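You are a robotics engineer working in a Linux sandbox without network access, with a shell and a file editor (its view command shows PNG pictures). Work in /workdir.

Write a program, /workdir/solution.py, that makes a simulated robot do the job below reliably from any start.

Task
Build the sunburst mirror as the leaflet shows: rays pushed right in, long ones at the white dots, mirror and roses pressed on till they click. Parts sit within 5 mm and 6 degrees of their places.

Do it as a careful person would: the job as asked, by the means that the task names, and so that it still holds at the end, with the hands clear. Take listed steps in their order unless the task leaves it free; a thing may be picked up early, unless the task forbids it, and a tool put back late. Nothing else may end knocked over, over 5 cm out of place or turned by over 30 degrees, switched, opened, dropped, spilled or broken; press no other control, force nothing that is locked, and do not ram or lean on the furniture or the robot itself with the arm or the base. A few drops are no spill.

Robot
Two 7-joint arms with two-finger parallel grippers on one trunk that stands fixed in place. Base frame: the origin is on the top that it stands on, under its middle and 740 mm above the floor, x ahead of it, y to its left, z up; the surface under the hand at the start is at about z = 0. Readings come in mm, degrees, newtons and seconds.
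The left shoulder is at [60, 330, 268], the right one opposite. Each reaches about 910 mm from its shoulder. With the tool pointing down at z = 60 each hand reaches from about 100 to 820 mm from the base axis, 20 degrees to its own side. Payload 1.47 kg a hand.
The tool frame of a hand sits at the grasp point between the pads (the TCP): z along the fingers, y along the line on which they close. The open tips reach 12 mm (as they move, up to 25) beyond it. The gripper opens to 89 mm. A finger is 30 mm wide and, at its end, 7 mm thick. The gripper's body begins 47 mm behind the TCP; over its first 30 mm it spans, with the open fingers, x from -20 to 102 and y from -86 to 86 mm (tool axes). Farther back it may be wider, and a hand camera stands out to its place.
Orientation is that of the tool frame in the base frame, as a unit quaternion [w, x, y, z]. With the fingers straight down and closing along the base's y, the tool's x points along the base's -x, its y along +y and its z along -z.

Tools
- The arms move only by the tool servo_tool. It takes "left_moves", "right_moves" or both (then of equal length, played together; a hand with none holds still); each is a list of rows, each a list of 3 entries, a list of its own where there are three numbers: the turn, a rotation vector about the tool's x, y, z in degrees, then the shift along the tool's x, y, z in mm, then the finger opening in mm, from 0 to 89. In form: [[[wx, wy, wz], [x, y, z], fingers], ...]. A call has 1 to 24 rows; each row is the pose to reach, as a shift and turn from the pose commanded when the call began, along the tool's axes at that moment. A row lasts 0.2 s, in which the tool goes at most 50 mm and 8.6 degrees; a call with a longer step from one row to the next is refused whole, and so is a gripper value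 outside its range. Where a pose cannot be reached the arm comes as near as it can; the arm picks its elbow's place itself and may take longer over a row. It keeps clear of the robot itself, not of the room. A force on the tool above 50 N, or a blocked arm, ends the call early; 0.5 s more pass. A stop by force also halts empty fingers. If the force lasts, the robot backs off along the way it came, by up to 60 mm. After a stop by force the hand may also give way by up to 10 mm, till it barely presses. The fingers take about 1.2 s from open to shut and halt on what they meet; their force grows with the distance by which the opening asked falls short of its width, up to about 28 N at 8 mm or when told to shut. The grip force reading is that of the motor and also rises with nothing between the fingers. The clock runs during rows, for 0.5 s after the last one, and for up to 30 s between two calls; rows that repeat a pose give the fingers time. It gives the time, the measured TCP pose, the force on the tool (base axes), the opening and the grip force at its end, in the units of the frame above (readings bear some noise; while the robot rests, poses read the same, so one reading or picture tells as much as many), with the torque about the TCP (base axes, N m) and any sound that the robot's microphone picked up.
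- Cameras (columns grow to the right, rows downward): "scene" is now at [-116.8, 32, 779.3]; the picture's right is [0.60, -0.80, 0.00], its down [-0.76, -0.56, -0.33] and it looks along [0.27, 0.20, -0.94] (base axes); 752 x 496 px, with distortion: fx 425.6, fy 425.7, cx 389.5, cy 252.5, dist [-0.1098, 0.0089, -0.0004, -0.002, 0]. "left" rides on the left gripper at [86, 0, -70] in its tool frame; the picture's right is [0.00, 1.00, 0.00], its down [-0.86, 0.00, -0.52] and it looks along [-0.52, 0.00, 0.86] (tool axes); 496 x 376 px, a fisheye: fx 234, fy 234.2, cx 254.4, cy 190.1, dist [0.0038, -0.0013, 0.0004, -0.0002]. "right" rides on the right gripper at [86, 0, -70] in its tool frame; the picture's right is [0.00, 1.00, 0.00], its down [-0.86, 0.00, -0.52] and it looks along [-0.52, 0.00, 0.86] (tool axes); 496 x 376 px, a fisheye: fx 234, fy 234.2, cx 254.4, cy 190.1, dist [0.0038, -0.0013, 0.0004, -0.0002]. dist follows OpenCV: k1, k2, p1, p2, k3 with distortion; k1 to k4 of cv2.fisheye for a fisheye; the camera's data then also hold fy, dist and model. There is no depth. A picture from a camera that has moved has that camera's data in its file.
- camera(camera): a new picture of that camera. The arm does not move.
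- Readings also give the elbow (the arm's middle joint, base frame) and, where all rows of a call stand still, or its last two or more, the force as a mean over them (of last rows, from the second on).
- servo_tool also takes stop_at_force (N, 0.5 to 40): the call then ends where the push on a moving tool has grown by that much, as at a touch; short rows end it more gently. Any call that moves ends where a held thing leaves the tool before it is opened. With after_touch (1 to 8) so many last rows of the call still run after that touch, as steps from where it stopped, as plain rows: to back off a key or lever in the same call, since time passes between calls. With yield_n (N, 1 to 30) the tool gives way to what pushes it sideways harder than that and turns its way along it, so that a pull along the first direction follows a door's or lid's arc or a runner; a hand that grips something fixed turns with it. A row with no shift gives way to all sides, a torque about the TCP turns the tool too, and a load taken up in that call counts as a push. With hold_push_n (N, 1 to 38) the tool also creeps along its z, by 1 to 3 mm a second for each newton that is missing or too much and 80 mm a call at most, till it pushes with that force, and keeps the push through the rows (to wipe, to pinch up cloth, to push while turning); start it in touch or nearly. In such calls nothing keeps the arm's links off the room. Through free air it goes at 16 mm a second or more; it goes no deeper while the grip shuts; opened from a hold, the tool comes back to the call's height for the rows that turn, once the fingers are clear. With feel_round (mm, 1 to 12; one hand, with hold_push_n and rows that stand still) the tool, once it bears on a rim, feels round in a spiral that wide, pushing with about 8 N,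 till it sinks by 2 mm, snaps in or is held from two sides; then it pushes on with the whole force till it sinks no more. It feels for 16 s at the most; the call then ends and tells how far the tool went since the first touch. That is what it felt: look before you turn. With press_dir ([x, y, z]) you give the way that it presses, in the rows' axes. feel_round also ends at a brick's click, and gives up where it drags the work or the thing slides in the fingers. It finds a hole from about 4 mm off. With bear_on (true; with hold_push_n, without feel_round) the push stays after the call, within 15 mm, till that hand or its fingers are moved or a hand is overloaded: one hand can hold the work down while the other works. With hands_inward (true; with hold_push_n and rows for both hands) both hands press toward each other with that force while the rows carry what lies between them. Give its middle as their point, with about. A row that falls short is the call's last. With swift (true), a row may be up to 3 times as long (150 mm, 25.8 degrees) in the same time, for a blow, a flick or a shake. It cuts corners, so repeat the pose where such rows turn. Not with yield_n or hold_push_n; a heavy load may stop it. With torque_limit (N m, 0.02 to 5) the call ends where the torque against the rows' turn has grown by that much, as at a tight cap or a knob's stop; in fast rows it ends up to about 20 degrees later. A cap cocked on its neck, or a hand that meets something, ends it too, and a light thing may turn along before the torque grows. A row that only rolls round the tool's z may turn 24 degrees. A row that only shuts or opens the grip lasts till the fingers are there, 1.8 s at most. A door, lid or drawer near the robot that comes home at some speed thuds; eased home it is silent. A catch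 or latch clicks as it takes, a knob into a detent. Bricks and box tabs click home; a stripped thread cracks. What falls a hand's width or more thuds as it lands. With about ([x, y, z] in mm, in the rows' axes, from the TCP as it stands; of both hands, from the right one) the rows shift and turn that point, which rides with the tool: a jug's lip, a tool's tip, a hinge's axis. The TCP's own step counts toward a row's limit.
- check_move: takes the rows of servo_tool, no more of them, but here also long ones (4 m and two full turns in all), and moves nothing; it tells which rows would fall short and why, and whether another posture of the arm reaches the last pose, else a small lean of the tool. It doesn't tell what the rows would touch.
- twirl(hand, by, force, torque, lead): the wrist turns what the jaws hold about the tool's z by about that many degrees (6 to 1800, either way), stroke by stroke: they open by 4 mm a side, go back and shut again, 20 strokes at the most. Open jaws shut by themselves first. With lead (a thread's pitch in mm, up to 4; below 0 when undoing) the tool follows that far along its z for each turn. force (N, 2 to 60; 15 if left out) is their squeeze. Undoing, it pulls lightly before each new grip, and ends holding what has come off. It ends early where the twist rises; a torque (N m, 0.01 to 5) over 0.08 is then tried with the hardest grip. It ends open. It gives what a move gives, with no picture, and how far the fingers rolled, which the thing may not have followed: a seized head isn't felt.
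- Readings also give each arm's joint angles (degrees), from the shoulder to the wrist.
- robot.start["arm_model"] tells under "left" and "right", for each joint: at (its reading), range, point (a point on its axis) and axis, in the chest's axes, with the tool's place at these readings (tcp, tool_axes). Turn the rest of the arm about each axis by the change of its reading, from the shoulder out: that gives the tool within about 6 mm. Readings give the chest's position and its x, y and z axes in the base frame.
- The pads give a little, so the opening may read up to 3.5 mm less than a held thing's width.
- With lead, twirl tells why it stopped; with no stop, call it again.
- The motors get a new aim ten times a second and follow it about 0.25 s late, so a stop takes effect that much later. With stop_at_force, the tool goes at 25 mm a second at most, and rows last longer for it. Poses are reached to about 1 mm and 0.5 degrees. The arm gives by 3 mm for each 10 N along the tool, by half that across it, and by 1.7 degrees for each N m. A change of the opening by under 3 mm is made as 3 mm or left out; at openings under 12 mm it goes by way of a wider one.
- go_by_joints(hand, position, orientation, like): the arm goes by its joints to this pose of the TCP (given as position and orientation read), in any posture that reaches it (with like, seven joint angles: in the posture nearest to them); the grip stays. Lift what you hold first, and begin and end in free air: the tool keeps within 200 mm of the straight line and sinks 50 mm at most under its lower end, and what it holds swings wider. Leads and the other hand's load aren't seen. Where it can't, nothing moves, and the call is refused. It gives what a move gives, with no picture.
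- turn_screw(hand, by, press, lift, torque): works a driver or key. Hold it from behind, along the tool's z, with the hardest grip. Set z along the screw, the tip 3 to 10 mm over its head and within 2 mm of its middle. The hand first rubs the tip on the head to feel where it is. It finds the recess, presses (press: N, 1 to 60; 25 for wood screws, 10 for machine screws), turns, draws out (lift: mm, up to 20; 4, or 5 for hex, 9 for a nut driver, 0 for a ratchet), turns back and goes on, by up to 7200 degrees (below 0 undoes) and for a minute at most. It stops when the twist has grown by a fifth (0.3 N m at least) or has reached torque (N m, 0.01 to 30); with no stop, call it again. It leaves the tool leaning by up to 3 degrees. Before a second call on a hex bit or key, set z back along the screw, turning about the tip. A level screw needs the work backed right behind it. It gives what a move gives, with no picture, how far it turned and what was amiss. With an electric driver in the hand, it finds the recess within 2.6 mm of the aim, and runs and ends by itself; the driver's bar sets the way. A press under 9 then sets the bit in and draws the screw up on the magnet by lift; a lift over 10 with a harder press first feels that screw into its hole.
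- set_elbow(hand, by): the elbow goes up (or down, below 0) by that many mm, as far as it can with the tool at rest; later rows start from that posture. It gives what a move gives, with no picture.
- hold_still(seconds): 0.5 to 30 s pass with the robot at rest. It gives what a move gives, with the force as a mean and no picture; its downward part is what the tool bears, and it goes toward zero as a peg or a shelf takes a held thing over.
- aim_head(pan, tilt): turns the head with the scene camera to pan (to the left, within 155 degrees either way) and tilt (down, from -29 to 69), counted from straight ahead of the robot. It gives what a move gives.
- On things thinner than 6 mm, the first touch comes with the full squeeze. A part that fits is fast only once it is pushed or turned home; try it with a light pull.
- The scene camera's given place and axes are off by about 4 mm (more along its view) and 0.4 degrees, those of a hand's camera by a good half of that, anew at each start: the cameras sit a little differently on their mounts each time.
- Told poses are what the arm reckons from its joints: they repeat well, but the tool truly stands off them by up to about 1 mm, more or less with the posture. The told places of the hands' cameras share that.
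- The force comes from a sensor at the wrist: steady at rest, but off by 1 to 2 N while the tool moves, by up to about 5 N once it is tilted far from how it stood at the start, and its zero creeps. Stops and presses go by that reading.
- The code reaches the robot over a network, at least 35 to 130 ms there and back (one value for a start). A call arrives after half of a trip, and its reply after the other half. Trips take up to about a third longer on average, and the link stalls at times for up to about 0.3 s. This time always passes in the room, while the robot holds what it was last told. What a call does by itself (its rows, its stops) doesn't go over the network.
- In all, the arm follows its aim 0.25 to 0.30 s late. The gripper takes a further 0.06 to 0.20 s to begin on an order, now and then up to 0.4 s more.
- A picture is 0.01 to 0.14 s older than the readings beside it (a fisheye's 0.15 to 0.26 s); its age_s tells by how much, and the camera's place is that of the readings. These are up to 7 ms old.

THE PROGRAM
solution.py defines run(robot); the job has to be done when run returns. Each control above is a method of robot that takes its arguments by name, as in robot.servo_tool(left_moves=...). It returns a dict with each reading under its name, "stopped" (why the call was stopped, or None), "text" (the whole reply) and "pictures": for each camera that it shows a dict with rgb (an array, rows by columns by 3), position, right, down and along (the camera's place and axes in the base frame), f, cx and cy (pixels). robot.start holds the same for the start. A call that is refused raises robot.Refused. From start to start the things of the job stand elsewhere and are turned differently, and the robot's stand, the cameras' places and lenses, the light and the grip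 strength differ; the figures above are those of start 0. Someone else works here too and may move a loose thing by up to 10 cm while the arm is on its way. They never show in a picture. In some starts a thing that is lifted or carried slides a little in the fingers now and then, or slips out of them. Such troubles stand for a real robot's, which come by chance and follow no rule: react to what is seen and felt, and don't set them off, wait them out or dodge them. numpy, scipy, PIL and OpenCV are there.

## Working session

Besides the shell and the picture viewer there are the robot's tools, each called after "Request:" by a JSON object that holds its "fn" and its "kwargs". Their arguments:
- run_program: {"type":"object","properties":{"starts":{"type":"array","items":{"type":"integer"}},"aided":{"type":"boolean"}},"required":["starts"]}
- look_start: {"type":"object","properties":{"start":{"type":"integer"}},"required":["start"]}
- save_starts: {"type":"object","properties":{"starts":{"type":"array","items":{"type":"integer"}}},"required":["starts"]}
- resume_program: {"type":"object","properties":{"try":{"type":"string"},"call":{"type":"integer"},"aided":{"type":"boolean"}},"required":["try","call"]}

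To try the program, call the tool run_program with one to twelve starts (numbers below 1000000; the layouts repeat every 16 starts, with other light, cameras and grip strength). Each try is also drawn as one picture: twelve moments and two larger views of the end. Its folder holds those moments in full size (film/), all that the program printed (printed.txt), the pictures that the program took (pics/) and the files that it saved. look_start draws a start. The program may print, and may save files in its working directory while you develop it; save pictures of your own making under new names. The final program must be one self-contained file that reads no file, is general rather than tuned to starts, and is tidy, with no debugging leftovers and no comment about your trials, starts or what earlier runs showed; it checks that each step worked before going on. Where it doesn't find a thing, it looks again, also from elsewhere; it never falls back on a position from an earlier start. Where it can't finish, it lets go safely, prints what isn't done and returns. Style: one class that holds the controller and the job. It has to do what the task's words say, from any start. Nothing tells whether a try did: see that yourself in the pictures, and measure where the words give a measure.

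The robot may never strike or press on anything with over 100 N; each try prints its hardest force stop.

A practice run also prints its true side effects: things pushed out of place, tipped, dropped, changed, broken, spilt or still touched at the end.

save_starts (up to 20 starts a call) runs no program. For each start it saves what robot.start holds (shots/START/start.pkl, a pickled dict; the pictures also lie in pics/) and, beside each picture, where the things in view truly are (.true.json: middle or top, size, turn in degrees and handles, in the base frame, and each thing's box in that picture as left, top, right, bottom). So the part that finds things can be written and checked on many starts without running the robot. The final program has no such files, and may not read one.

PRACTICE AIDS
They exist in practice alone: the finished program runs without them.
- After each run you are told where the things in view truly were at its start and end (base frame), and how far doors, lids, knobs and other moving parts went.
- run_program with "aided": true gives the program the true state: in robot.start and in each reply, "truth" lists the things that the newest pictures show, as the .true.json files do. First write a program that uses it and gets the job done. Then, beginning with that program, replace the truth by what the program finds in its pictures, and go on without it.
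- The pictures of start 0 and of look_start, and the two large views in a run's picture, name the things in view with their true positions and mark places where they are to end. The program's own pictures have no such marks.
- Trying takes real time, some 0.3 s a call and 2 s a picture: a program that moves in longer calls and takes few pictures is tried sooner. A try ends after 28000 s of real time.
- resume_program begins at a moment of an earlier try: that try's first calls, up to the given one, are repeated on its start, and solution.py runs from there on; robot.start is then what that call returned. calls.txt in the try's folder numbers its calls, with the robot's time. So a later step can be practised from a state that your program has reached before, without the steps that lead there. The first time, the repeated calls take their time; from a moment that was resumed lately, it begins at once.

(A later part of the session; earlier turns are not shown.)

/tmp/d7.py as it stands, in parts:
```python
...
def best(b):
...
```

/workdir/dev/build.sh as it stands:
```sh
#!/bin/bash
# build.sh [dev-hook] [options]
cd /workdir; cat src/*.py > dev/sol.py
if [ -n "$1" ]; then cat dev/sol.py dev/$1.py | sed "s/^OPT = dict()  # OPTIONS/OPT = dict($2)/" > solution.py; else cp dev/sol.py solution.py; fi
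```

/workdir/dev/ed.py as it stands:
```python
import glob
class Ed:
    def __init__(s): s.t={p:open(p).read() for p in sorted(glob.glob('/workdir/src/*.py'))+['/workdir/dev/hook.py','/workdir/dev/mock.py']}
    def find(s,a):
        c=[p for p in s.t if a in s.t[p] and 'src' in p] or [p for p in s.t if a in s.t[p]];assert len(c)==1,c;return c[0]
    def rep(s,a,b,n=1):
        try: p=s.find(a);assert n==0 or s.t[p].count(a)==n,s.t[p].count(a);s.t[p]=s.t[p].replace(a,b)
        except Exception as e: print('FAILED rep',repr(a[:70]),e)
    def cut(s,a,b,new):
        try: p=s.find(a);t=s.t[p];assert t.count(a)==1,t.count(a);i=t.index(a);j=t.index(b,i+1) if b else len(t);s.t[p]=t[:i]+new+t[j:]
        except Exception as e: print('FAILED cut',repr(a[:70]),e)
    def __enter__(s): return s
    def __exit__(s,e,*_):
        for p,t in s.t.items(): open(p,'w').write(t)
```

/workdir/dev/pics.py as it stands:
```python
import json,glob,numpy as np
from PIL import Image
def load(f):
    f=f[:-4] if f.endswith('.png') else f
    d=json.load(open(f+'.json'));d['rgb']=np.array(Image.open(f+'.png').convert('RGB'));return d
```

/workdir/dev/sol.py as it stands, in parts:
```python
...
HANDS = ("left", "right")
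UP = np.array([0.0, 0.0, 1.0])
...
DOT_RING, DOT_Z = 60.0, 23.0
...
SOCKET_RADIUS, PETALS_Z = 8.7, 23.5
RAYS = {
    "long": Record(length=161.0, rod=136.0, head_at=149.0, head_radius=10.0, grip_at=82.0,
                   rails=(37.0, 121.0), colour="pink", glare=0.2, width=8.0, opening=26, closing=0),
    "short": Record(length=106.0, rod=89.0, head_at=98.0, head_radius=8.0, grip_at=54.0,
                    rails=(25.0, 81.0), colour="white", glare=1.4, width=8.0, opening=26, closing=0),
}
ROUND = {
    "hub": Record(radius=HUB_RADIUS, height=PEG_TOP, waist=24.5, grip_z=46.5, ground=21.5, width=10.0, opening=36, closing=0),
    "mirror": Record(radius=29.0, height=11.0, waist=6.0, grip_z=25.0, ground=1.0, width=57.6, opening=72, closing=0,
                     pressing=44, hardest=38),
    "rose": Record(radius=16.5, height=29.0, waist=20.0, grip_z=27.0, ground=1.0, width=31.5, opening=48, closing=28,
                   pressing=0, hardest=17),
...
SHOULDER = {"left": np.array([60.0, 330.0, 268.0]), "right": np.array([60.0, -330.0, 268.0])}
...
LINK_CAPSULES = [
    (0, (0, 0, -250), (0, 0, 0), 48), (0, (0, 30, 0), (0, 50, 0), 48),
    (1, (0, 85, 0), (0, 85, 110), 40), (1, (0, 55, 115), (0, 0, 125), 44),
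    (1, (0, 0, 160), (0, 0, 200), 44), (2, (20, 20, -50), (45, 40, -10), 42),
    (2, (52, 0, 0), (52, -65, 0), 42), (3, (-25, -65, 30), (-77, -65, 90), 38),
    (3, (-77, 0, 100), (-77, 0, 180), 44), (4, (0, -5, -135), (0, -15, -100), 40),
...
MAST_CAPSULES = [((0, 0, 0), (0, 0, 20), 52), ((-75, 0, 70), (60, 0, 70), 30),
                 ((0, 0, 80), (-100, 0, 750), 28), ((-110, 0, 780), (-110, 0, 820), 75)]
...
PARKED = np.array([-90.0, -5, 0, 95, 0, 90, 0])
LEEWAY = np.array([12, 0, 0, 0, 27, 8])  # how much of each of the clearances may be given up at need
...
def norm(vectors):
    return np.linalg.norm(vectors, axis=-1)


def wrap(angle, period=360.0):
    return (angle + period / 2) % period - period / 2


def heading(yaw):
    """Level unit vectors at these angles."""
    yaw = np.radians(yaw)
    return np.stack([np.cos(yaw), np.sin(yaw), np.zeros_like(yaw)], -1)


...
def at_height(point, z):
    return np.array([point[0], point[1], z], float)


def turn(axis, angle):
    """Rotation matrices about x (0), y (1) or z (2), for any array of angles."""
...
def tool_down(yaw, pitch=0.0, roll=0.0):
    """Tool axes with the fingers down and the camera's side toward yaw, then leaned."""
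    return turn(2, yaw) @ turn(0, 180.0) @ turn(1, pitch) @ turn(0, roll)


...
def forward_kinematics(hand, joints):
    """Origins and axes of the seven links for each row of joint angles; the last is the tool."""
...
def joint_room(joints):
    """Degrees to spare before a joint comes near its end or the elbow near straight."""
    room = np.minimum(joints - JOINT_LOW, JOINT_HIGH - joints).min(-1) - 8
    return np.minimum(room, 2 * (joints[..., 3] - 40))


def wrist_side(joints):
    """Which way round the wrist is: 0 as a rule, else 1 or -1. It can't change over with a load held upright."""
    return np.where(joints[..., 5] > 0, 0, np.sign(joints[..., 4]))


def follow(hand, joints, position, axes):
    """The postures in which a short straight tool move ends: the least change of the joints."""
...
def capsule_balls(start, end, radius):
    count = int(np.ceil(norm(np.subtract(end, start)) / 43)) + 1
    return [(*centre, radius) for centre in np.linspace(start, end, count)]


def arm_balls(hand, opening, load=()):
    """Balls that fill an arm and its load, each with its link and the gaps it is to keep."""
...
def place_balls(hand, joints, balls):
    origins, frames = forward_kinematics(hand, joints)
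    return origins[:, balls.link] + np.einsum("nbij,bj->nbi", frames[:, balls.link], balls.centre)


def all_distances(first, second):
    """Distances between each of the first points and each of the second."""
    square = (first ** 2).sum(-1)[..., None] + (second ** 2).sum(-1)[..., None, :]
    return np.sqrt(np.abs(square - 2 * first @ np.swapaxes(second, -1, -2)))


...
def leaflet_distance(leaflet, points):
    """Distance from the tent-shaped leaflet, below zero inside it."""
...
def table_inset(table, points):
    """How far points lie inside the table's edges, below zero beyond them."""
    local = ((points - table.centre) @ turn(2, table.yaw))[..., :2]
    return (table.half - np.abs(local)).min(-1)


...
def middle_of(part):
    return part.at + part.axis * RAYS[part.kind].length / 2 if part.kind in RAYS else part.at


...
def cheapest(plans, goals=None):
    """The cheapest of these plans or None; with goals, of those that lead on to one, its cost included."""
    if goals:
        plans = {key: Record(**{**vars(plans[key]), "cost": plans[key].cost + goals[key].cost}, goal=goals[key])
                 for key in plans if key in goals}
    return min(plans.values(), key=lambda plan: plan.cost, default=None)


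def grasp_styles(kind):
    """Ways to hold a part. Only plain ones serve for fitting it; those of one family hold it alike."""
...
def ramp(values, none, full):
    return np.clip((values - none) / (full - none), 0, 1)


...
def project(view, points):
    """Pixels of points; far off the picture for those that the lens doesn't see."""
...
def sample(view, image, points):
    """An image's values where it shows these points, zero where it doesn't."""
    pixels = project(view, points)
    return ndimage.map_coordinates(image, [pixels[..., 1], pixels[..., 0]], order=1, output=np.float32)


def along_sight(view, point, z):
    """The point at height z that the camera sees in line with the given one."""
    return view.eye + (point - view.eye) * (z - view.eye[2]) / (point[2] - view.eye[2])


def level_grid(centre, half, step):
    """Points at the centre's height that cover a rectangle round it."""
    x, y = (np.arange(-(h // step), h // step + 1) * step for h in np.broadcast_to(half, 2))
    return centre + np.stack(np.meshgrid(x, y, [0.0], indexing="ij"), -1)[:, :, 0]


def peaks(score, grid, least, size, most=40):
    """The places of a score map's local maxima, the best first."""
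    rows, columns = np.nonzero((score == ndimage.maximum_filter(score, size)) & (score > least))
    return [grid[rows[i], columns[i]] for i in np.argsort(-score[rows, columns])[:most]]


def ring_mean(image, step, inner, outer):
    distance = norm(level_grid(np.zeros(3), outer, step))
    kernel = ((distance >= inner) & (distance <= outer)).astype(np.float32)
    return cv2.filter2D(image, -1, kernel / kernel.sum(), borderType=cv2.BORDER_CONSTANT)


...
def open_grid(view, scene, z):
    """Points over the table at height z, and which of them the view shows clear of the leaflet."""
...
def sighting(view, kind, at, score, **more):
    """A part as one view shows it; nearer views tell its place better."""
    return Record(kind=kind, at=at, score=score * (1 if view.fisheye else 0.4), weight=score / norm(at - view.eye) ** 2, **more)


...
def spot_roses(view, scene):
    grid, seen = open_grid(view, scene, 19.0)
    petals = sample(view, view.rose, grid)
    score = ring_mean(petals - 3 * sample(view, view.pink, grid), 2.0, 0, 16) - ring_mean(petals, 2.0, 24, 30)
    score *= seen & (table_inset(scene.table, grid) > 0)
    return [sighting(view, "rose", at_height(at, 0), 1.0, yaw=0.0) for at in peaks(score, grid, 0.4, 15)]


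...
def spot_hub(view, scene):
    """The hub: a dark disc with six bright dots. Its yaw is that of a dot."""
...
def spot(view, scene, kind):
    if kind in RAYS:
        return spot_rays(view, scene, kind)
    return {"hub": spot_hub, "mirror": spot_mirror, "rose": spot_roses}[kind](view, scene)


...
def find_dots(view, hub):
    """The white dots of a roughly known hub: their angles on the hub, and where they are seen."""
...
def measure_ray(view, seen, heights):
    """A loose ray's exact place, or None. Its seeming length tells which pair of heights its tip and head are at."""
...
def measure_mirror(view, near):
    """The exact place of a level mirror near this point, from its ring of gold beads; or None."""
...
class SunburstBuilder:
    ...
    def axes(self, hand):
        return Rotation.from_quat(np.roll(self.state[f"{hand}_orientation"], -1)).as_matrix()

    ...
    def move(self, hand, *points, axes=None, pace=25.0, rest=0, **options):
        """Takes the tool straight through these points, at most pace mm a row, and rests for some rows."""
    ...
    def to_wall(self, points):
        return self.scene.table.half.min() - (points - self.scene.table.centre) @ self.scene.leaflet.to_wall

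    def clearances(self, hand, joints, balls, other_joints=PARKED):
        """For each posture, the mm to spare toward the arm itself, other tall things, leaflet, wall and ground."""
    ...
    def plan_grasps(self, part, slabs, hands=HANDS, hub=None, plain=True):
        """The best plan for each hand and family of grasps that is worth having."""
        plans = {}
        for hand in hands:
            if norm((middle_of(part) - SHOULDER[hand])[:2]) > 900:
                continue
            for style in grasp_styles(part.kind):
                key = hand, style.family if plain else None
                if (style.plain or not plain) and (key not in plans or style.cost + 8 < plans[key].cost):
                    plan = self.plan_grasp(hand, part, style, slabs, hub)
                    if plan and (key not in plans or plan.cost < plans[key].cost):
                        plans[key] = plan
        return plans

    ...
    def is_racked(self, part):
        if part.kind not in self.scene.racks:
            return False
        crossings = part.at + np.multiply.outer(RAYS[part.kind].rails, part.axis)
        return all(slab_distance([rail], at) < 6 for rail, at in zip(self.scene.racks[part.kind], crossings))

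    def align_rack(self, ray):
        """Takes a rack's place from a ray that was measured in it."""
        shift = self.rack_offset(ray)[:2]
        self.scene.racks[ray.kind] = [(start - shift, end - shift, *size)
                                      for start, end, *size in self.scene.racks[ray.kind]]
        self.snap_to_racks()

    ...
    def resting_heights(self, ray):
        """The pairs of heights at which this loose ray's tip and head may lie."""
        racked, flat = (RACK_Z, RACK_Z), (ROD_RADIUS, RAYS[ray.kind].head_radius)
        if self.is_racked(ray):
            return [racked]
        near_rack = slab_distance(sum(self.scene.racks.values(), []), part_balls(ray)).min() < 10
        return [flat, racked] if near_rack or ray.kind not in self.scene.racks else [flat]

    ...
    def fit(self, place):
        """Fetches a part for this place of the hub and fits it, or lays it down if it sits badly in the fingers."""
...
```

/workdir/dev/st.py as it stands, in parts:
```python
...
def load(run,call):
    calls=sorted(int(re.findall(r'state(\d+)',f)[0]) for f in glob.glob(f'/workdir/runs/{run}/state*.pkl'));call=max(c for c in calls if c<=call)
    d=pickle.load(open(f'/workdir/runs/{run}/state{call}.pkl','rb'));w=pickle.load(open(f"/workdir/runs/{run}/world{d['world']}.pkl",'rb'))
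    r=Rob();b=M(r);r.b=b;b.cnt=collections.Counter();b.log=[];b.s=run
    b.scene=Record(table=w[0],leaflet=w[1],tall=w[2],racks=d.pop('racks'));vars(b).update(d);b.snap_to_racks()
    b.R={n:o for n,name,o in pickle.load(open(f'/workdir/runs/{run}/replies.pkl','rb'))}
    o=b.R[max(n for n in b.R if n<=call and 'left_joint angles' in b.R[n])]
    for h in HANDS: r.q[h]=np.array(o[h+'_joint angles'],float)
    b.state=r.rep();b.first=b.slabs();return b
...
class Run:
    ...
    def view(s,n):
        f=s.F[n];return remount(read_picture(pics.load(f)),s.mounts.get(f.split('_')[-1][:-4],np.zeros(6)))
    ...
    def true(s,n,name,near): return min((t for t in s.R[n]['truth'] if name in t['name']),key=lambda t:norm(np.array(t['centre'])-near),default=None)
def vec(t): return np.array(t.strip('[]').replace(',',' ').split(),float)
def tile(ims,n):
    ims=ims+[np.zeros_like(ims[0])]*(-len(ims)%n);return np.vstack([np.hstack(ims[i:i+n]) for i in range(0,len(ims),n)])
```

View /tmp/a.png

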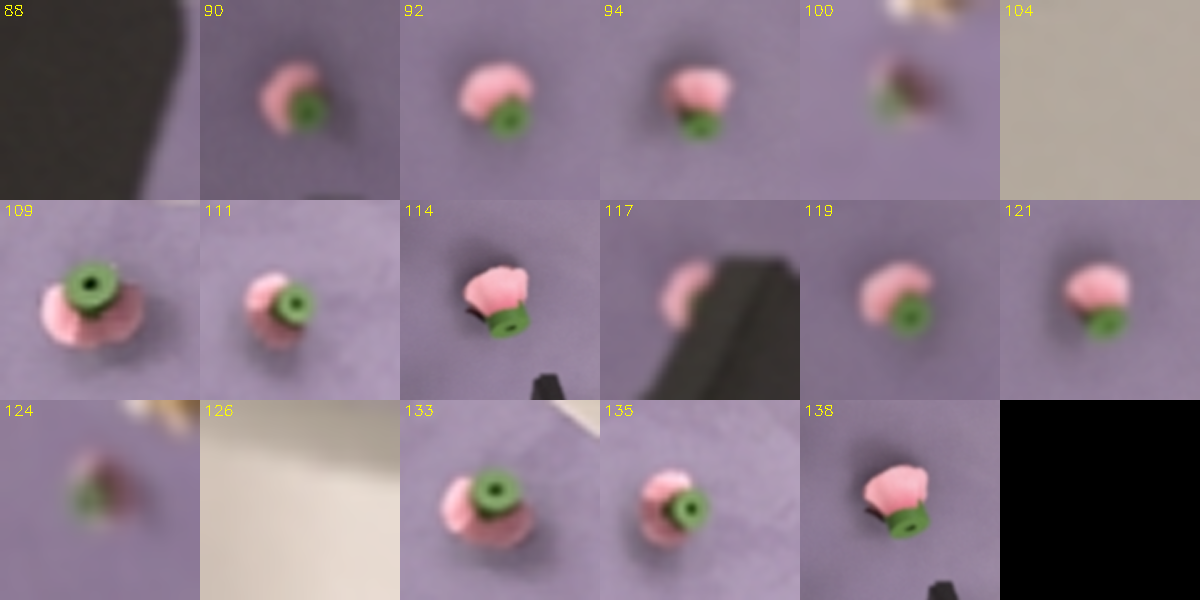

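```bash
cd /workdir; cat > /tmp/e1.py <<'E'
from ed import Ed
with Ed() as e:
    # planner: postures must really reach their poses
    e.cut('''            if i:
                joints = follow(hand, follow(hand''','''            spare = np.minimum(spare, self.clearances(hand, joints, balls))''','''            before = joints
            for share in (0.33, 0.67, 1.0) if i else ():
                joints = follow(hand, joints, path[i - 1] + share * (point - path[i - 1]), axes)
''')
    e.rep('''            good = (spare > -LEEWAY).all(1) & (np.abs(joints[:, 5]) > 10) & (side is None or wrist_side(joints) == side)
''','''            good = (spare > -LEEWAY).all(1) & (np.abs(joints[:, 5]) > 10) & (side is None or wrist_side(joints) == side)
            good &= (norm(forward_kinematics(hand, joints)[0][:, -1] - point) < 1) & (np.abs(joints - before).max(1) < 45)
''')
    # margins to the robot itself
    e.rep("LEEWAY = np.array([12, 0, 0, 0, 27, 8])","LEEWAY = np.array([0, 0, 0, 0, 27, 8])")
    e.cut('''    fingers = [(0, side * (half + y), z, 17)''','''    rows = np.array(rows)''','''    rows = [(link, *ball, 22 if link < 4 else 12, 22)
            for link, *capsule in LINK_CAPSULES for ball in capsule_balls(*capsule)]
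    rows += [(6, 0, side * (half + y), z, 17, 3, own_gap)
             for side in (1, -1) for y, z, own_gap in ((-4, 8 - drawn, 14), (4, -22 - drawn, 16), (26, -54, 22))]
''')
    e.cut('''    def clearances(self, hand''','''    # ------------------------------------------------------------ planning and travelling''','''    def clearances(self, hand, joints, balls, other_joints=PARKED):
        """For each posture, what is to spare toward the arms, tall things, leaflet, wall, ground and joint ends."""
        centres = place_balls(hand, joints, balls)
        to_arms = arm_clearance(hand, centres, balls, other_joints)
        things = [ball for capsule in MAST_CAPSULES for ball in capsule_balls(*capsule)]
        things += [ball for at, radius in self.scene.tall for ball in capsule_balls(at, at + 135 * UP, radius)]
        things = np.array([*things, (*at_height(SHOULDER[hand] - (70, 0, 0), 40), 30)])
        moving = balls.link >= 1
        centres, size, arm = centres[:, moving], (balls.radius + balls.gap)[moving], balls.gap[moving] > 10
        ground = np.interp(table_inset(self.scene.table, centres), [-260, -110], [300, 25])
        return np.stack([to_arms,
                         ((all_distances(centres, things[:, :3]) - things[:, 3]).min(2) - size).min(1),
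                         (leaflet_distance(self.scene.leaflet, centres) - size - 4 * arm).min(1),
                         (self.to_wall(centres) - size).min(1),
                         3 * (centres[..., 2] - size - ground)[:, arm].min(1),
                         2 * joint_room(np.atleast_2d(joints))], 1)

''')
    e.rep('''def finger_reach(opening):''','''def arm_clearance(hand, centres, balls, other_joints):
    """For each placing of an arm's balls, the mm to spare toward its own links and toward the other arm."""
    other = HANDS[hand == "left"]
    others, size = arm_balls(other, 89), balls.radius + balls.own_gap
    to_other = all_distances(centres, place_balls(other, other_joints, others)[0]) - size[:, None]
    near, far = balls.link <= 3, balls.link >= 4
    apart = balls.link[far] - balls.link[near, None]
    extra = np.select([apart > 3, (apart == 3) & (balls.link[far] == 4)], [0, 14], -1000)
    to_own = all_distances(centres[:, near], centres[:, far]) - balls.radius[near, None] - size[far] - extra
    return np.minimum(to_own.min((1, 2)), (to_other - others.radius - 12 * (others.link > 0)).min((1, 2)))


def finger_reach(opening):''')
    # hub slide
    e.cut('''        """Takes the hub by its peg and shifts it so slowly''','''        plan = cheapest(self.plan_grasps(self.hub, self.fixed''','''        """Lifts the hub by its peg till its rays hang free, and shifts it so slowly that they stay in."""
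''')
    e.rep('''        lifted = self.aim[hand] + 1.5 * UP
        self.move(hand, lifted)
''','''        lifted = self.aim[hand] + DROOP * UP
        self.move(hand, lifted, pace=2)
''')
    e.rep("self.move(hand, self.aim[hand] - 1.5 * UP)\n        self.hub.at","self.move(hand, self.aim[hand] - DROOP * UP, pace=2)\n        self.hub.at")
    e.rep("OVERSHOOT = 0.2","DROOP = 20.0  # the rays of a lifted hub hang down by up to this much\nOVERSHOOT = 0.2")
    # colours
    e.rep("pink=ramp(red, 0.5, 0.66) * ramp(blue, -0.05, 0.05),","pink=ramp(red, 0.5, 0.66) * ramp(blue, -0.05, 0.05) * ramp(light + red, -0.25, -0.05),")
    # hub
    e.cut('''def measure_hub(view, scene, yaw_near):''','''def peg_angles''','''def fit_dots(view, hub, yaw_near):
    """The exact place of a roughly known hub, or None. Its yaw is that of the dot nearest to the yaw given."""
    angles, dots = find_dots(view, hub)
    while len(dots) >= 3:
        model = np.c_[np.ones(len(dots)), np.exp(1j * np.radians(angles))]
        centre, spoke = np.linalg.lstsq(model, dots @ (1, 1j, 0), rcond=None)[0]
        misfit = np.abs(model @ (centre, spoke) - dots @ (1, 1j, 0))
        if misfit.max() < min(2 * np.median(misfit) + 0.4, 0.4 * len(dots), 2.0):
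            yaw = yaw_near + wrap(np.angle(spoke, deg=True) - yaw_near, 60)
            return Record(kind="hub", at=np.array([centre.real, centre.imag, 0]), yaw=yaw, pixels=project(view, dots),
                          angles=angles + np.angle(spoke, deg=True) - yaw, misfit=misfit.max())
        angles, dots = angles[misfit < misfit.max()], dots[misfit < misfit.max()]
    return None


def measure_hub(view, scene, known):
    """The hub's exact place from its dots, where it was last known or wherever it shows; or None."""
    fits = [fit_dots(view, guess, known.yaw) for guess in (known, *spot_hub(view, scene))]
    return max(filter(None, fits), key=lambda fit: len(fit.angles) - fit.misfit, default=None)


''')
    e.rep("measure_hub(view, self.scene, self.hub.yaw)","measure_hub(view, self.scene, self.hub)",2)
    e.rep("h = measure_hub(v, b.scene, 0)","h = measure_hub(v, b.scene, b.hub)")
    e.rep(" sc{h.scale:.3f}","")
    e.rep('''        grid = level_grid(hub.at + DOT_RING * heading(hub.yaw + angle) + DOT_Z * UP, 12, 0.4)
''','''        grid = level_grid(hub.at + DOT_RING * heading(hub.yaw + angle) + DOT_Z * UP, 12, 0.4)
        if sample(view, view.rose, grid[15:-15, 15:-15]).mean() > 0.2:
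            continue
''')
    e.rep('''"""The white dots of a roughly known hub: their angles on the hub, and where they are seen."""''','''"""The white dots of a roughly known hub that no rose hides: their angles on it, and where they are seen."""''')
    e.rep('''    score = np.sort(round_ring, 1)[:, 1:4].mean(1) - round_ring.mean((1, 2))[:, None]
''','''    between_roses = round_ring.reshape(-1, 3, 2, 30).min(1).max(1)
    score = np.maximum(np.sort(round_ring, 1)[:, 1:4].mean(1), 0.65 * between_roses) - round_ring.mean((1, 2))[:, None]
''')
E
dev/py /tmp/e1.py; dev/build.sh; cat > /tmp/r1.py <<'E'
# regression: hub measurement on all close pictures
from st import *
rng=np.random.default_rng(0)
for run in sys.argv[1:]:
    R=Run(run);b=load(run,9999);E=[];fail=[];nospot=[];ns=[]
    for n in sorted({n for n,l in R.L if (l.startswith('hub [') or 'hub is not where' in l) and n>70 and n in R.F}):
        if n<600 and rng.random()<0.7: continue
        t=R.true(n,'sunburst hub',np.zeros(3))
        if not t: continue
        v=R.view(n);c=np.array(t['centre'])*[1,1,0]
        g=Record(at=c+rng.normal(0,1.2,3)*[1,1,0],yaw=t['yaw']+rng.normal(0,0.7))
        h=measure_hub(v,b.scene,g)
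        if not h: fail.append(n);continue
        sp=spot_hub(v,b.scene)
        if not sp or norm(sp[0].at-c)>6: nospot.append((n,len(sp)))
        E.append((norm(h.at-c),abs(wrap(h.yaw-t['yaw'],60)),n,len(h.angles)))
    E=np.array(E);print(run,len(E),'fail',fail,'nospot',nospot,'err',np.round(np.percentile(E[:,0],[50,100]),1).tolist(),np.round(E[:,1].max(),1),'n',np.bincount(E[:,3].astype(int))[3:],E[(E[:,0]>2.6)|(E[:,1]>1.2)][:,2])
E
export OMP_NUM_THREADS=1 OPENBLAS_NUM_THREADS=1; time (dev/py /tmp/r1.py 022_start{16,18,19,25,26} > /tmp/o2 &  dev/py /tmp/r1.py 022_start{21,28,31} 021_start1 > /tmp/o4; wait); cat /tmp/o2 /tmp/o4
```

```text
022_start16 62 fail [] nospot [] err [0.8, 3.1] 0.6 n [2 10 19 31] [365]
022_start18 37 fail [] nospot [] err [0.7, 1.4] 0.6 n [0 0 6 31] []
022_start19 59 fail [] nospot [] err [0.7, 1.8] 0.5 n [14 9 21 15] []
022_start25 2 fail [] nospot [] err [2.0, 2.4] 0.3 n [0 0 0 2] []
022_start26 17 fail [] nospot [] err [1.4, 2.7] 0.6 n [0 0 9 8] [481]
022_start21 66 fail [] nospot [(215, 1), (861, 1)] err [1.2, 2.5] 0.7 n [2 5 13 46] []
022_start28 24 fail [229] nospot [] err [1.0, 1.6] 0.7 n [0 0 6 18] []
022_start31 43 fail [798] nospot [(475, 1), (671, 1), (829, 1)] err [0.6, 1.3] 0.8 n [12 2 11 18] []
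021_start1 43 fail [] nospot [] err [1.0, 2.2] 0.7 n [3 5 12 23] []
real	1m36.341s
user	2m55.228s
sys	0m14.399s
```

```bash
cd /workdir; cat > /tmp/r2.py <<'E'
from st import *
np.set_printoptions(precision=1)
ims=[]
for run,n in (('022_start31',798),('022_start31',475),('022_start21',215),('022_start16',365)):
    R=Run(run);b=load(run,9999);t=R.true(n,'sunburst hub',np.zeros(3));v=R.view(n);c=np.array(t['centre'])*[1,1,0]
    g=Record(at=c,yaw=t['yaw']);a,d=find_dots(v,g);print(a,(d-c-DOT_RING*heading(g.yaw+a))[:,:2].tolist(),[(s.at-c,s.score) for s in spot_hub(v,b.scene)])
    ims.append(v.rgb[...,::-1])
cv2.imwrite('/tmp/a.png',tile(ims,4))
E
dev/py /tmp/r2.py | sed 's/\(\.[0-9]\)[0-9]*/\1/g'
```

```text
[180 300] [[0.4, 0.4], [-0.4, 0.6]] [(([0., 2., 0]), np.float32(0.5))]
[0 60 120 180 240 300] [[0.6, -0.5], [1.0, -0.6], [1.0, -0.7], [1.4, -0.6], [1.2, -0.4], [0.9, -0.1]] [(([6., 2., 0]), np.float32(0.7))]
[0 60 120 180 240 300] [[1.5, 0.1], [1.4, -0.3], [1.3, -0.2], [1.4, -0.2], [1.7, -0.0], [1.6, 0.1]] [(([6., 1., 0]), np.float32(0.8))]
[0 60 120 180 240 300] [[-1.4, 2.6], [-2.0, 2.8], [-2.4, 2.8], [-2.7, 2.4], [-1.9, 1.7], [-1.3, 1.9]] [(([-3., 5., 0]), np.float32(0.8))]
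```

View /tmp/a.png

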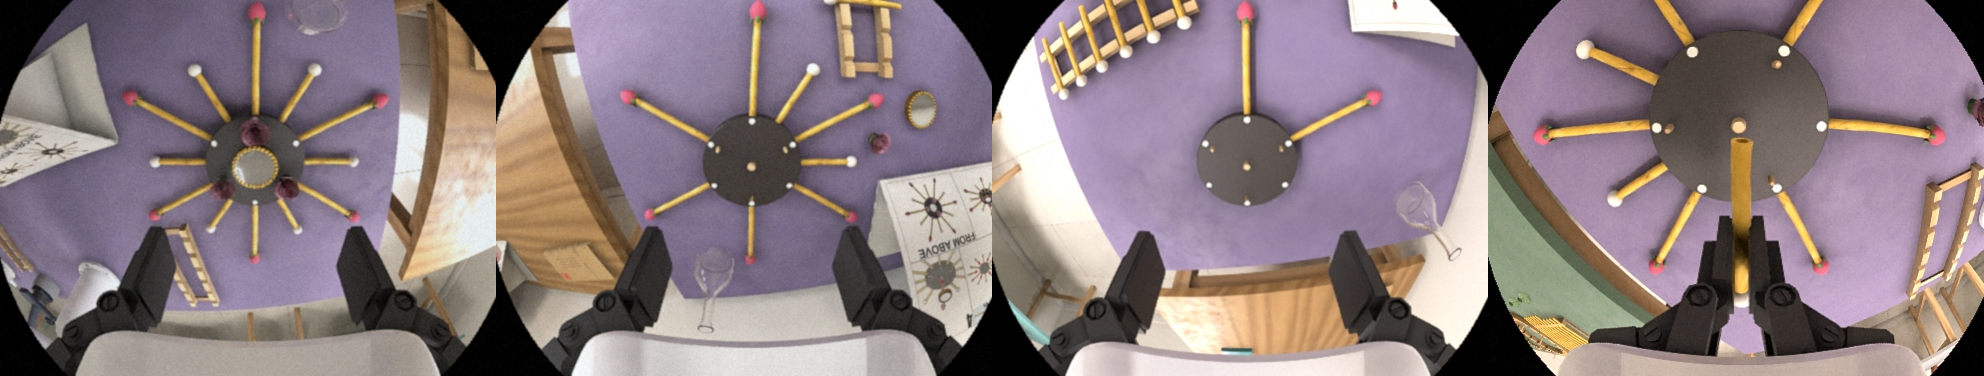

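```bash
cd /workdir; cat > /tmp/e1.py <<'E'
from ed import Ed
with Ed() as e:
    e.rep("    while len(dots) >= 3:\n","    while len(dots) >= 2:\n")
    e.rep('''        if misfit.max() < min(2 * np.median(misfit) + 0.4, 0.4 * len(dots), 2.0):
''','''        if len(dots) == 2:
            misfit[:] = abs(centre - hub.at @ (1, 1j, 0)) / 4
        if misfit.max() < min(2 * np.median(misfit) + 0.4, 0.4 * len(dots), 2.0):
''')
    e.rep('''    return [sighting(view, "hub", at_height(grid[tuple(cells[cell])], 0), score[cell, turned], yaw=yaws[turned])]
''','''    best = cells[(score[:, turned] > 0.9 * score.max()) & (norm(cells - cells[cell]) < 6)]
    return [sighting(view, "hub", at_height(grid[tuple(best.T)].mean(0), 0), score.max(), yaw=yaws[turned])]
''')
    e.rep('''        green=ramp(red, 0.04, -0.08)''','''        petal=ramp(red - blue, 0.1, 0.2) * ramp(red, 0.72, 0.62) * ramp(blue, -0.16, -0.06),
        green=ramp(red, 0.04, -0.08)''')
    e.cut('''def spot_roses(view, scene):''','''def spot_mirror''','''def spot_roses(view, scene):
    """Roses: dark petals if they stand, a green socket beside bright petals if they have fallen over."""
    grid, seen = open_grid(view, scene, 19.0)
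    dark, bright, green, buds = (sample(view, image, grid) for image in (view.rose, view.petal, view.green, view.pink))
    standing = ring_mean(dark, 2.0, 0, 16) - ring_mean(dark, 2.0, 24, 30)
    fallen = ring_mean(bright + green, 2.0, 0, 16) - ring_mean(bright + green, 2.0, 24, 30)
    score = np.maximum(standing, np.minimum(fallen, 6 * ring_mean(green, 2.0, 0, 22))) - 3 * ring_mean(buds, 2.0, 0, 16)
    score *= seen & (table_inset(scene.table, grid) > 0)
    return [sighting(view, "rose", at_height(at, 0), 1.0, yaw=0.0, tilt=0.0) for at in peaks(score, grid, 0.4, 15)]


''')
    e.cut('''def measure_rose(view, near):''','''def measure_socket''','''def blob_centre(view, image, near, radius):
    """The middle of the patch that an image shows round a point, at that point's height, and the patch's area."""
    for _ in range(4):
        grid = level_grid(near, radius, 0.5)
        weight = sample(view, image, grid) * (norm(grid - near) < radius) + 1e-9
        near = np.tensordot(weight, grid, 2) / weight.sum()
    return near, weight.sum() / 4


def measure_rose(view, near):
    """The exact place of a rose near this point, with its tilt and the yaw toward which it has fallen; or None.

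    The tilt is that at which two balls, for the petals and the socket, best match the colours.
    """
    centre, area = blob_centre(view, view.petal + view.green, at_height(near, 16), 30)
    if area < 450:
        return None
    grid = level_grid(centre, 32, 1.5).reshape(-1, 3)
    sights = (grid - view.eye) / norm(grid - view.eye)[:, None]
    shown, fits = np.stack([sample(view, view.petal, grid), sample(view, view.green, grid)]), []
    for tilt, yaw in [(0, 0), *((tilt, yaw) for tilt in (66, 105, 125, 145, 165) for yaw in range(0, 360, 10))]:
        axis = turn(2, yaw) @ turn(1, tilt) @ UP
        balls = np.array([centre + 3 * axis, centre - 14 * axis]) - view.eye
        chords = np.array([[15.5], [9.0]]) ** 2 - norm(np.cross(balls[:, None], sights)) ** 2
        depths = np.where(chords > 0, balls @ sights.T - np.sqrt(np.abs(chords)), np.inf)
        fits.append((np.abs(((depths == depths.min(0)) & (chords > 0)) - shown).sum(1) @ (1, 2), tilt, yaw, balls[0]))
    misfit, tilt, yaw, petals = min(fits, key=lambda fit: fit[0])
    if misfit > 0.75 * fits[0][0] or shown[1].sum() < 20 and sample(view, view.rose, grid).sum() > 0.8 * shown[0].sum():
        return Record(at=at_height(blob_centre(view, view.rose, at_height(near, PETALS_Z), 23)[0], 0), yaw=0.0, tilt=0.0)
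    return Record(at=along_sight(view, view.eye + petals, 14) - ROUND["rose"].waist * UP, yaw=yaw, tilt=tilt)


''')
    e.cut('''        for seen in spot(view, self.scene, part.kind):
            if norm((middle_of''','''    def rack_offset''','''        for guess in [*spot(view, self.scene, part.kind), part]:
            near = norm((middle_of(guess) - middle_of(part))[:2]) < (20 if self.is_racked(part) else 32)
            seen = near and self.measure(view, guess)
            if seen:
                before = Record(**vars(part))
                vars(part).update(vars(seen))
                if self.is_racked(part):
                    self.align_rack(part)
                return norm(part_balls(part) - part_balls(before)).max() + abs(tilt_of(part) - tilt_of(before)) / 5
        raise RuntimeError(f"a part ({part.kind}) is not where it was")

    def measure(self, view, guess):
        """The exact pose of a loose part that is roughly known, or None."""
        if guess.kind in RAYS:
            return measure_ray(view, guess, self.resting_heights(guess))
        if guess.kind == "rose":
            return measure_rose(view, guess.at)
        at = measure_mirror(view, guess.at)
        return None if at is None else Record(at=at)

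''')
    e.rep('''def part_balls(part):''','''def tilt_of(part):
    return part.tilt if part.kind == "rose" else 0.0


def part_balls(part):''')
    e.rep('''                      yaw=hub.yaw + place.angle)

    def fitted''','''                      yaw=hub.yaw + place.angle, tilt=0.0)

    def fitted''')
    e.rep("yield Record(kind=part.kind, at=spots[i], yaw=part.yaw + turns[i]), turns[i]","yield Record(kind=part.kind, at=spots[i], yaw=part.yaw + turns[i], tilt=0.0), turns[i]")
    e.rep("            if x.kind in RAYS:x.at[2]=18","            x.tilt=0\n            if x.kind in RAYS:x.at[2]=18")
E
dev/py /tmp/e1.py; sed -i 's/vars(b).update(d);b.snap_to_racks()/vars(b).update(d);[vars(p).setdefault("tilt",0) for p in b.loose];b.snap_to_racks()/' dev/st.py; dev/build.sh; cat > /tmp/r3.py <<'E'
# regression: close-up part measurement on all take pictures
from st import *
np.set_printoptions(precision=1)
N={'long':'long rosebud ray','short':'short pearl ray','rose':'paper rose','mirror':'mirror'}
rng=np.random.default_rng(0);A=collections.defaultdict(list)
for d in sorted(glob.glob('/workdir/runs/02[12]*')):
    run=d.split('/')[-1];R=Run(run);b=load(run,9999)
    for n,l in R.L:
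        if not l.startswith('take') or 'hub' in l: continue
        m=min((k for k in R.F if k>n),default=0)
        if not m: continue
        kind=l.split()[1];at=vec(re.findall(r'\[[^\]]*\]',l)[0]);v=R.view(m)
        t=R.true(m,N[kind],at)
        if not t or norm((t['centre']-at)[:2])>28:
            if kind=='rose': r=measure_rose(v,at);A['rose?'].append(0);(r is None or r.tilt) and print(run,m,'unlisted rose',r)
            continue
        c=np.array(t['centre']);off=rng.normal(0,2.5,3)*[1,1,0]
        if kind in RAYS:
            ax=heading(t['yaw']+rng.normal(0,1));g=Record(kind=kind,at=c-ax*RAYS[kind].length/2+off,axis=ax)
        else: g=Record(kind=kind,at=c*[1,1,0]+off,yaw=0,tilt=0)
        s=b.measure(v,g)
        if not s: print(run,m,kind,'FAIL');continue
        vars(g).update(vars(s));e=(middle_of(g)-c)[:2];A[kind].append(norm(e))
        sp=[x for x in spot(v,b.scene,kind) if norm((middle_of(x)-c)[:2])<15]
        if norm(e)>3.2 or tilt_of(g) or not sp and kind in ROUND: print(run,m,kind,e,tilt_of(g),getattr(g,'yaw',''),t['tilt'],'spot',len(sp),getattr(s,'misfit',''))
for k,v in A.items(): print(k,len(v),np.percentile(v,[50,90,100]))
E
time dev/py /tmp/r3.py
```

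```text
021_start0 319 long [0.9 3.2] 0.0 0 spot 1 -5.530174279451815
021_start9 263 long [3.2 -0.5] 0.0 0 spot 1 1.4844728303767942
022_start16 532 short [-3.4 -0.4] 0.0 0 spot 1 -1.072054810515732
022_start18 804 mirror FAIL
022_start18 856 mirror FAIL
022_start28 104 rose [-4.5 -3.4] 66 70 0 spot 1 
022_start30 114 rose [-1 1.1] 145 120 143 spot 1 
022_start30 138 rose [-0.8 0.6] 165 130 143 spot 1 
022_start30 168 rose [-0.5 0.2] 165 130 143 spot 1 
022_start30 198 rose [-0.8 1.1] 145 120 143 spot 1 
long 167 [1 1.8 3.3]
short 139 [1.3 2.3 3.4]
mirror 13 [1.1 1.7 1.8]
rose 39 [1.4 2.5 5.6]
rose? 3 [0 0 0]
real	1m11.949s
user	1m7.378s
sys	0m3.353s
```

```bash
cd /workdir; cat > /tmp/c2.py <<'E'
from st import *
ims=[]
for d in sorted(glob.glob('/workdir/runs/02[12]*')):
    run=d.split('/')[-1];R=Run(run);k=0
    for n,l in R.L:
        if not l.startswith('take rose'): continue
        m=min((k for k in R.F if k>n),default=0);at=vec(re.findall(r'\[[^\]]*\]',l)[0]);v=R.view(m);t=R.true(m,'paper rose',at)
        if not t or norm((t['centre']-at)[:2])>28 or k>1: continue
        k+=1;c=np.array(t['centre']);p=project(v,c);h=int(35*v.focal[0]/norm(c-v.eye))+2
        cr=cv2.getRectSubPix(np.ascontiguousarray(v.rgb[...,::-1]),(2*h,2*h),tuple(p.astype(float)));cr=cv2.resize(cr,(130,130),interpolation=cv2.INTER_CUBIC);cv2.putText(cr,f'{run[9:]}:{m}',(3,15),0,0.5,(0,255,255))
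        mp=cv2.getRectSubPix((np.dstack([v.rose,v.green,v.petal])*255).astype(np.uint8),(2*h,2*h),tuple(p.astype(float)))
        ims.append(np.vstack([cr,cv2.resize(mp,(130,130))]))
cv2.imwrite('/tmp/a.png',tile(ims,12))
E
dev/py /tmp/c2.py
```

```text
Traceback (most recent call last):
 File "/tmp/c2.py", line 7, in <module>
 m=min((k for k in R.F if k>n),default=0);at=vec(re.findall(r'\[[^\]]*\]',l)[0]);v=R.view(m);t=R.true(m,'paper rose',at)
 ~~~~~~^^^
 File "/workdir/dev/st.py", line 34, in view
 f=s.F[n];return remount(read_picture(pics.load(f)),s.mounts.get(f.split('_')[-1][:-4],np.zeros(6)))
 ~~~^^^
KeyError: 0
```

View /tmp/a.png

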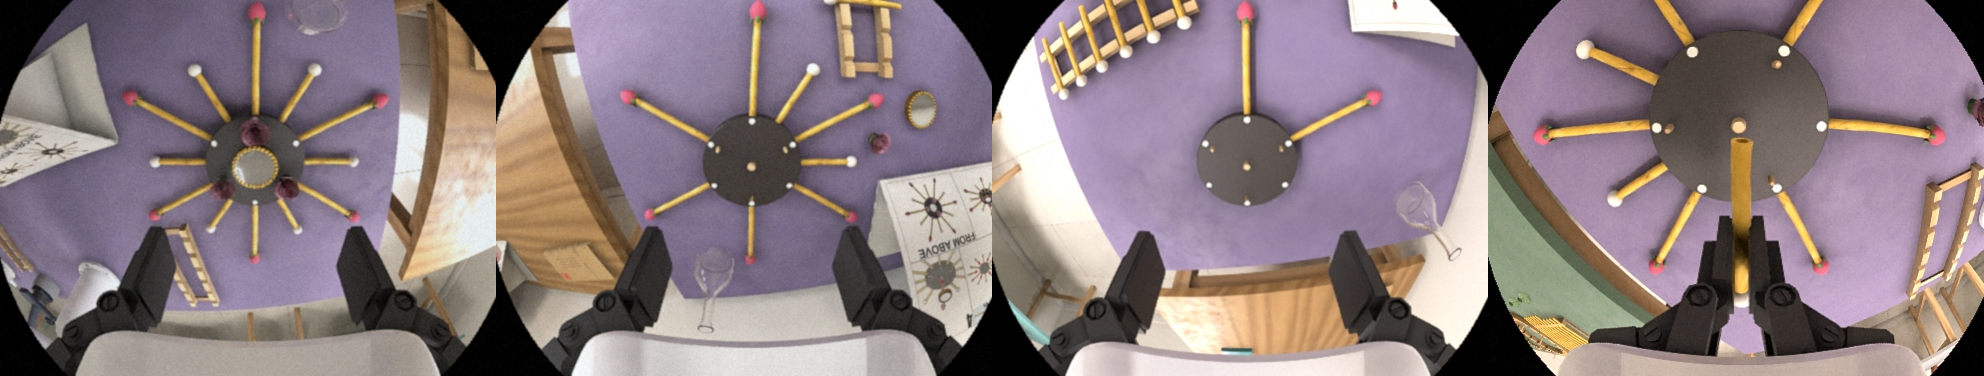

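```bash
cd /workdir; sed -i "s/if not l.startswith('take rose'): continue/if not l.startswith('take rose') or n>=max(R.F): continue/" /tmp/c2.py; dev/py /tmp/c2.py
```

```text
(no output)
```

View /tmp/a.png

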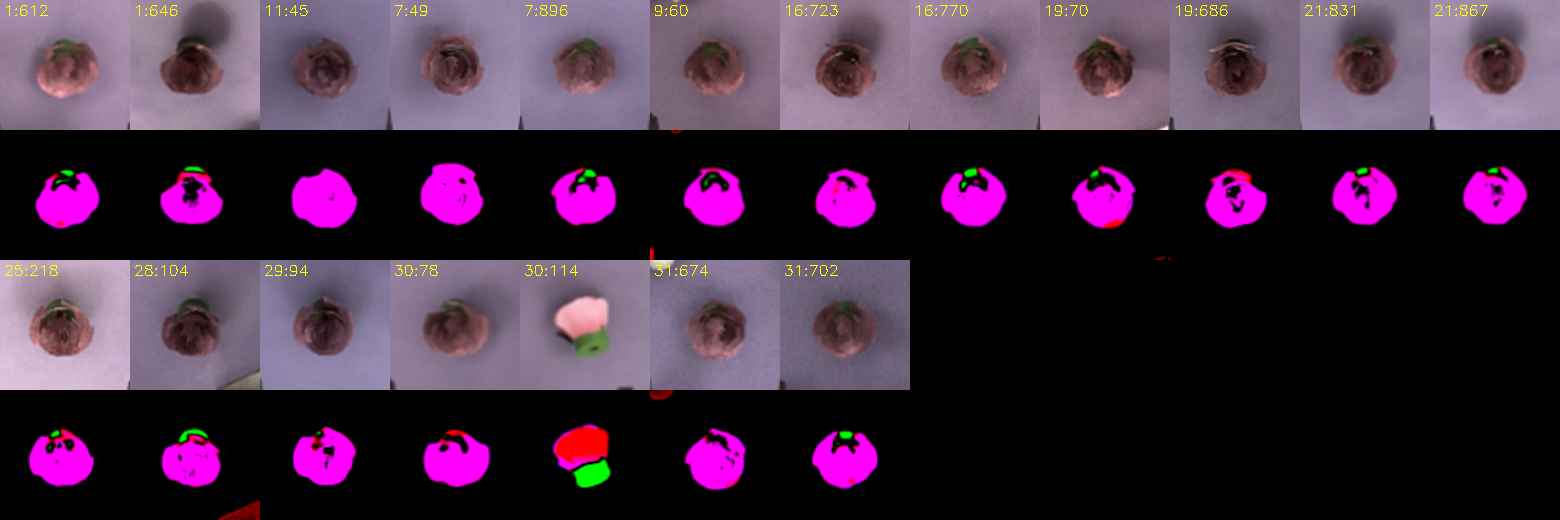

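```bash
cd /workdir; cat > /tmp/c3.py <<'E'
from st import *
o=[]
for d in sorted(glob.glob('/workdir/runs/02[12]*')):
    run=d.split('/')[-1];R=Run(run);k=0
    for n,l in R.L:
        if not l.startswith('take rose') or n>=max(R.F): continue
        m=min((k for k in R.F if k>n),default=0);at=vec(re.findall(r'\[[^\]]*\]',l)[0]);v=R.view(m)
        c,a=blob_centre(v,v.petal+v.green,at_height(at,16),30);g=level_grid(c,30,1.5)
        s=(v.eye-c)/norm(v.eye-c)
        o.append((round(np.degrees(np.arccos(s[2]))),round(a*s[2]),round(sample(v,v.green,g).sum()*2.25*s[2])))
print(sorted(o))
E
dev/py /tmp/c3.py
```

```text
[(8, 879, 0), (18, 862, 0), (18, 864, 0), (20, 810, 0), (25, 747, 230), (25, 754, 228), (26, 747, 227), (27, 749, 222), (29, 716, 8), (29, 752, 11), (29, 766, 2), (29, 769, 1), (29, 781, 26), (29, 783, 25), (29, 785, 24), (29, 796, 9), (30, 711, 7), (30, 721, 11), (30, 722, 9), (30, 725, 1), (30, 735, 19), (30, 736, 20), (30, 738, 19), (30, 745, 0), (30, 756, 28), (30, 764, 27), (30, 765, 18), (30, 766, 1), (30, 766, 14), (30, 775, 12), (30, 778, 0), (30, 794, 16), (31, 696, 0), (31, 702, 0), (31, 702, 0), (31, 757, 29), (32, 684, 0), (32, 702, 0), (33, 678, 0), (40, 635, 15), (41, 741, 37), (41, 769, 57)]
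```

```bash
cd /workdir; cat > /tmp/e1.py <<'E'
from ed import Ed
with Ed() as e:
    e.cut('''def measure_rose(view, near):''','''def measure_socket''','''def match_rose(view, centre, tilt, yaw):
    """How badly two balls, for the petals and the socket of a rose so tilted, match the colours round this centre."""
    grid = level_grid(centre, 36, 1.5).reshape(-1, 3)
    sights = (grid - view.eye) / norm(grid - view.eye)[:, None]
    balls = centre - view.eye + np.outer([0, -19], turn(2, yaw) @ turn(1, tilt) @ UP)
    for _ in range(2):
        chords = np.array([[15.0], [9.0]]) ** 2 - norm(np.cross(balls[:, None], sights)) ** 2
        depths = np.where(chords > 0, balls @ sights.T - np.sqrt(np.abs(chords)), np.inf)
        shown = (chords > 0) & (depths == depths.min(0))
        balls = balls + centre - grid[shown.any(0)].mean(0)
    misfit = np.abs(shown - np.stack([sample(view, view.petal, grid), sample(view, view.green, grid)])).sum(1) @ (1, 2)
    at = along_sight(view, view.eye + balls[0], FALLEN_Z) - ROUND["rose"].waist * UP
    return Record(at=at, yaw=yaw, tilt=tilt, misfit=misfit)


def measure_rose(view, near):
    """The exact place of a rose near this point, with its tilt and the yaw toward which it has fallen; or None."""
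    centre, area = blob_centre(view, view.petal + view.green, at_height(near, 16), 30)
    if area < 450:
        return None
    if blob_centre(view, view.green, centre, 30)[1] > 50:
        fits = [match_rose(view, centre, tilt, yaw) for tilt in (66, 105, 125, 145, 165) for yaw in range(0, 360, 10)]
        fallen = min(fits, key=lambda fit: fit.misfit)
        if fallen.misfit < 0.7 * match_rose(view, centre, 0, 0).misfit:
            return fallen
    return Record(at=at_height(blob_centre(view, view.rose, at_height(near, PETALS_Z), 23)[0], 0), yaw=0.0, tilt=0.0)


''')
    e.rep("SOCKET_RADIUS, PETALS_Z = 8.7, 23.5","SOCKET_RADIUS, PETALS_Z, FALLEN_Z = 8.7, 23.5, 14.0")
    e.cut('''def grasp_styles(kind):''','''def grasp_pose''','''def grasp_styles(part):
    """Ways to hold a part. Only plain ones serve for fitting it; those of one family hold it alike.

    A fallen rose is taken with the tool leaning one way, and laid down with it leaning the other way.
    """
    if part.kind in RAYS:
        styles = [Record(spin=spin, pitch=pitch, roll=roll, slide=slide, family=(spin, pitch),
                         plain=not (roll or slide) and abs(pitch) < 20,
                         cost=spin / 180 * 10 + abs(roll) * 0.9 + abs(pitch) * 0.6 + abs(slide) * 0.6)
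                  for spin in (0, 180) for pitch in (0, 15, -15, 30, -30) for roll in (0, 10, -10, 20, -20)
                  for slide in (0, 25, -25) if not (slide and roll)]
    elif tilt_of(part):
        styles = [Record(spin=spin, pitch=sense * first, roll=0, slide=0, family=0, plain=False,
                         righting=-sense * (first + second), cost=2 * (70 - first - second))
                  for spin, sense, second in ((0, FORWARD, 42), (180, -FORWARD, 24)) for first in (0, 12, 24, 42)
                  if first + second < 70]
    else:
        styles = [Record(spin=spin, pitch=pitch, roll=0, slide=0, family=0, plain=not pitch, cost=abs(pitch) * 0.7)
                  for spin in range(0, 360, 30) for pitch in (0, 14, -14, 28, -28, 42, -42)]
    return sorted(styles, key=lambda style: style.cost)


''')
    e.rep("for style in grasp_styles(part.kind):","for style in grasp_styles(part):")
    e.rep("part.at[2] + shape.ground, shape.width","max(part.at[2], 0) + shape.ground, shape.width")
    e.rep('''            self.move(plan.hand, lifted, lifted - 62 * self.held.axes[:, 2], pace=16)
''','''            self.move(plan.hand, lifted, lifted - 62 * self.held.axes[:, 2], pace=16)
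            if tilt_of(part):
                righted = self.held.axes @ turn(1, plan.style.righting)
                self.held.at += ROUND["rose"].waist * (self.held.axes[2] - righted[2])
                self.held.axes, part.tilt = righted, 0.0
''')
E
dev/py /tmp/e1.py; sed -i 's/grasp_styles(part.kind)/grasp_styles(part)/' dev/st.py; cat > /tmp/d2.py <<'E'
from sol import *
print(tool_down(0,30).round(2))
E
dev/py /tmp/d2.py
```

```text
[[0.87 0 0.5 ]
 [0 -1 -0 ]
 [0.5 0 -0.87]]
```

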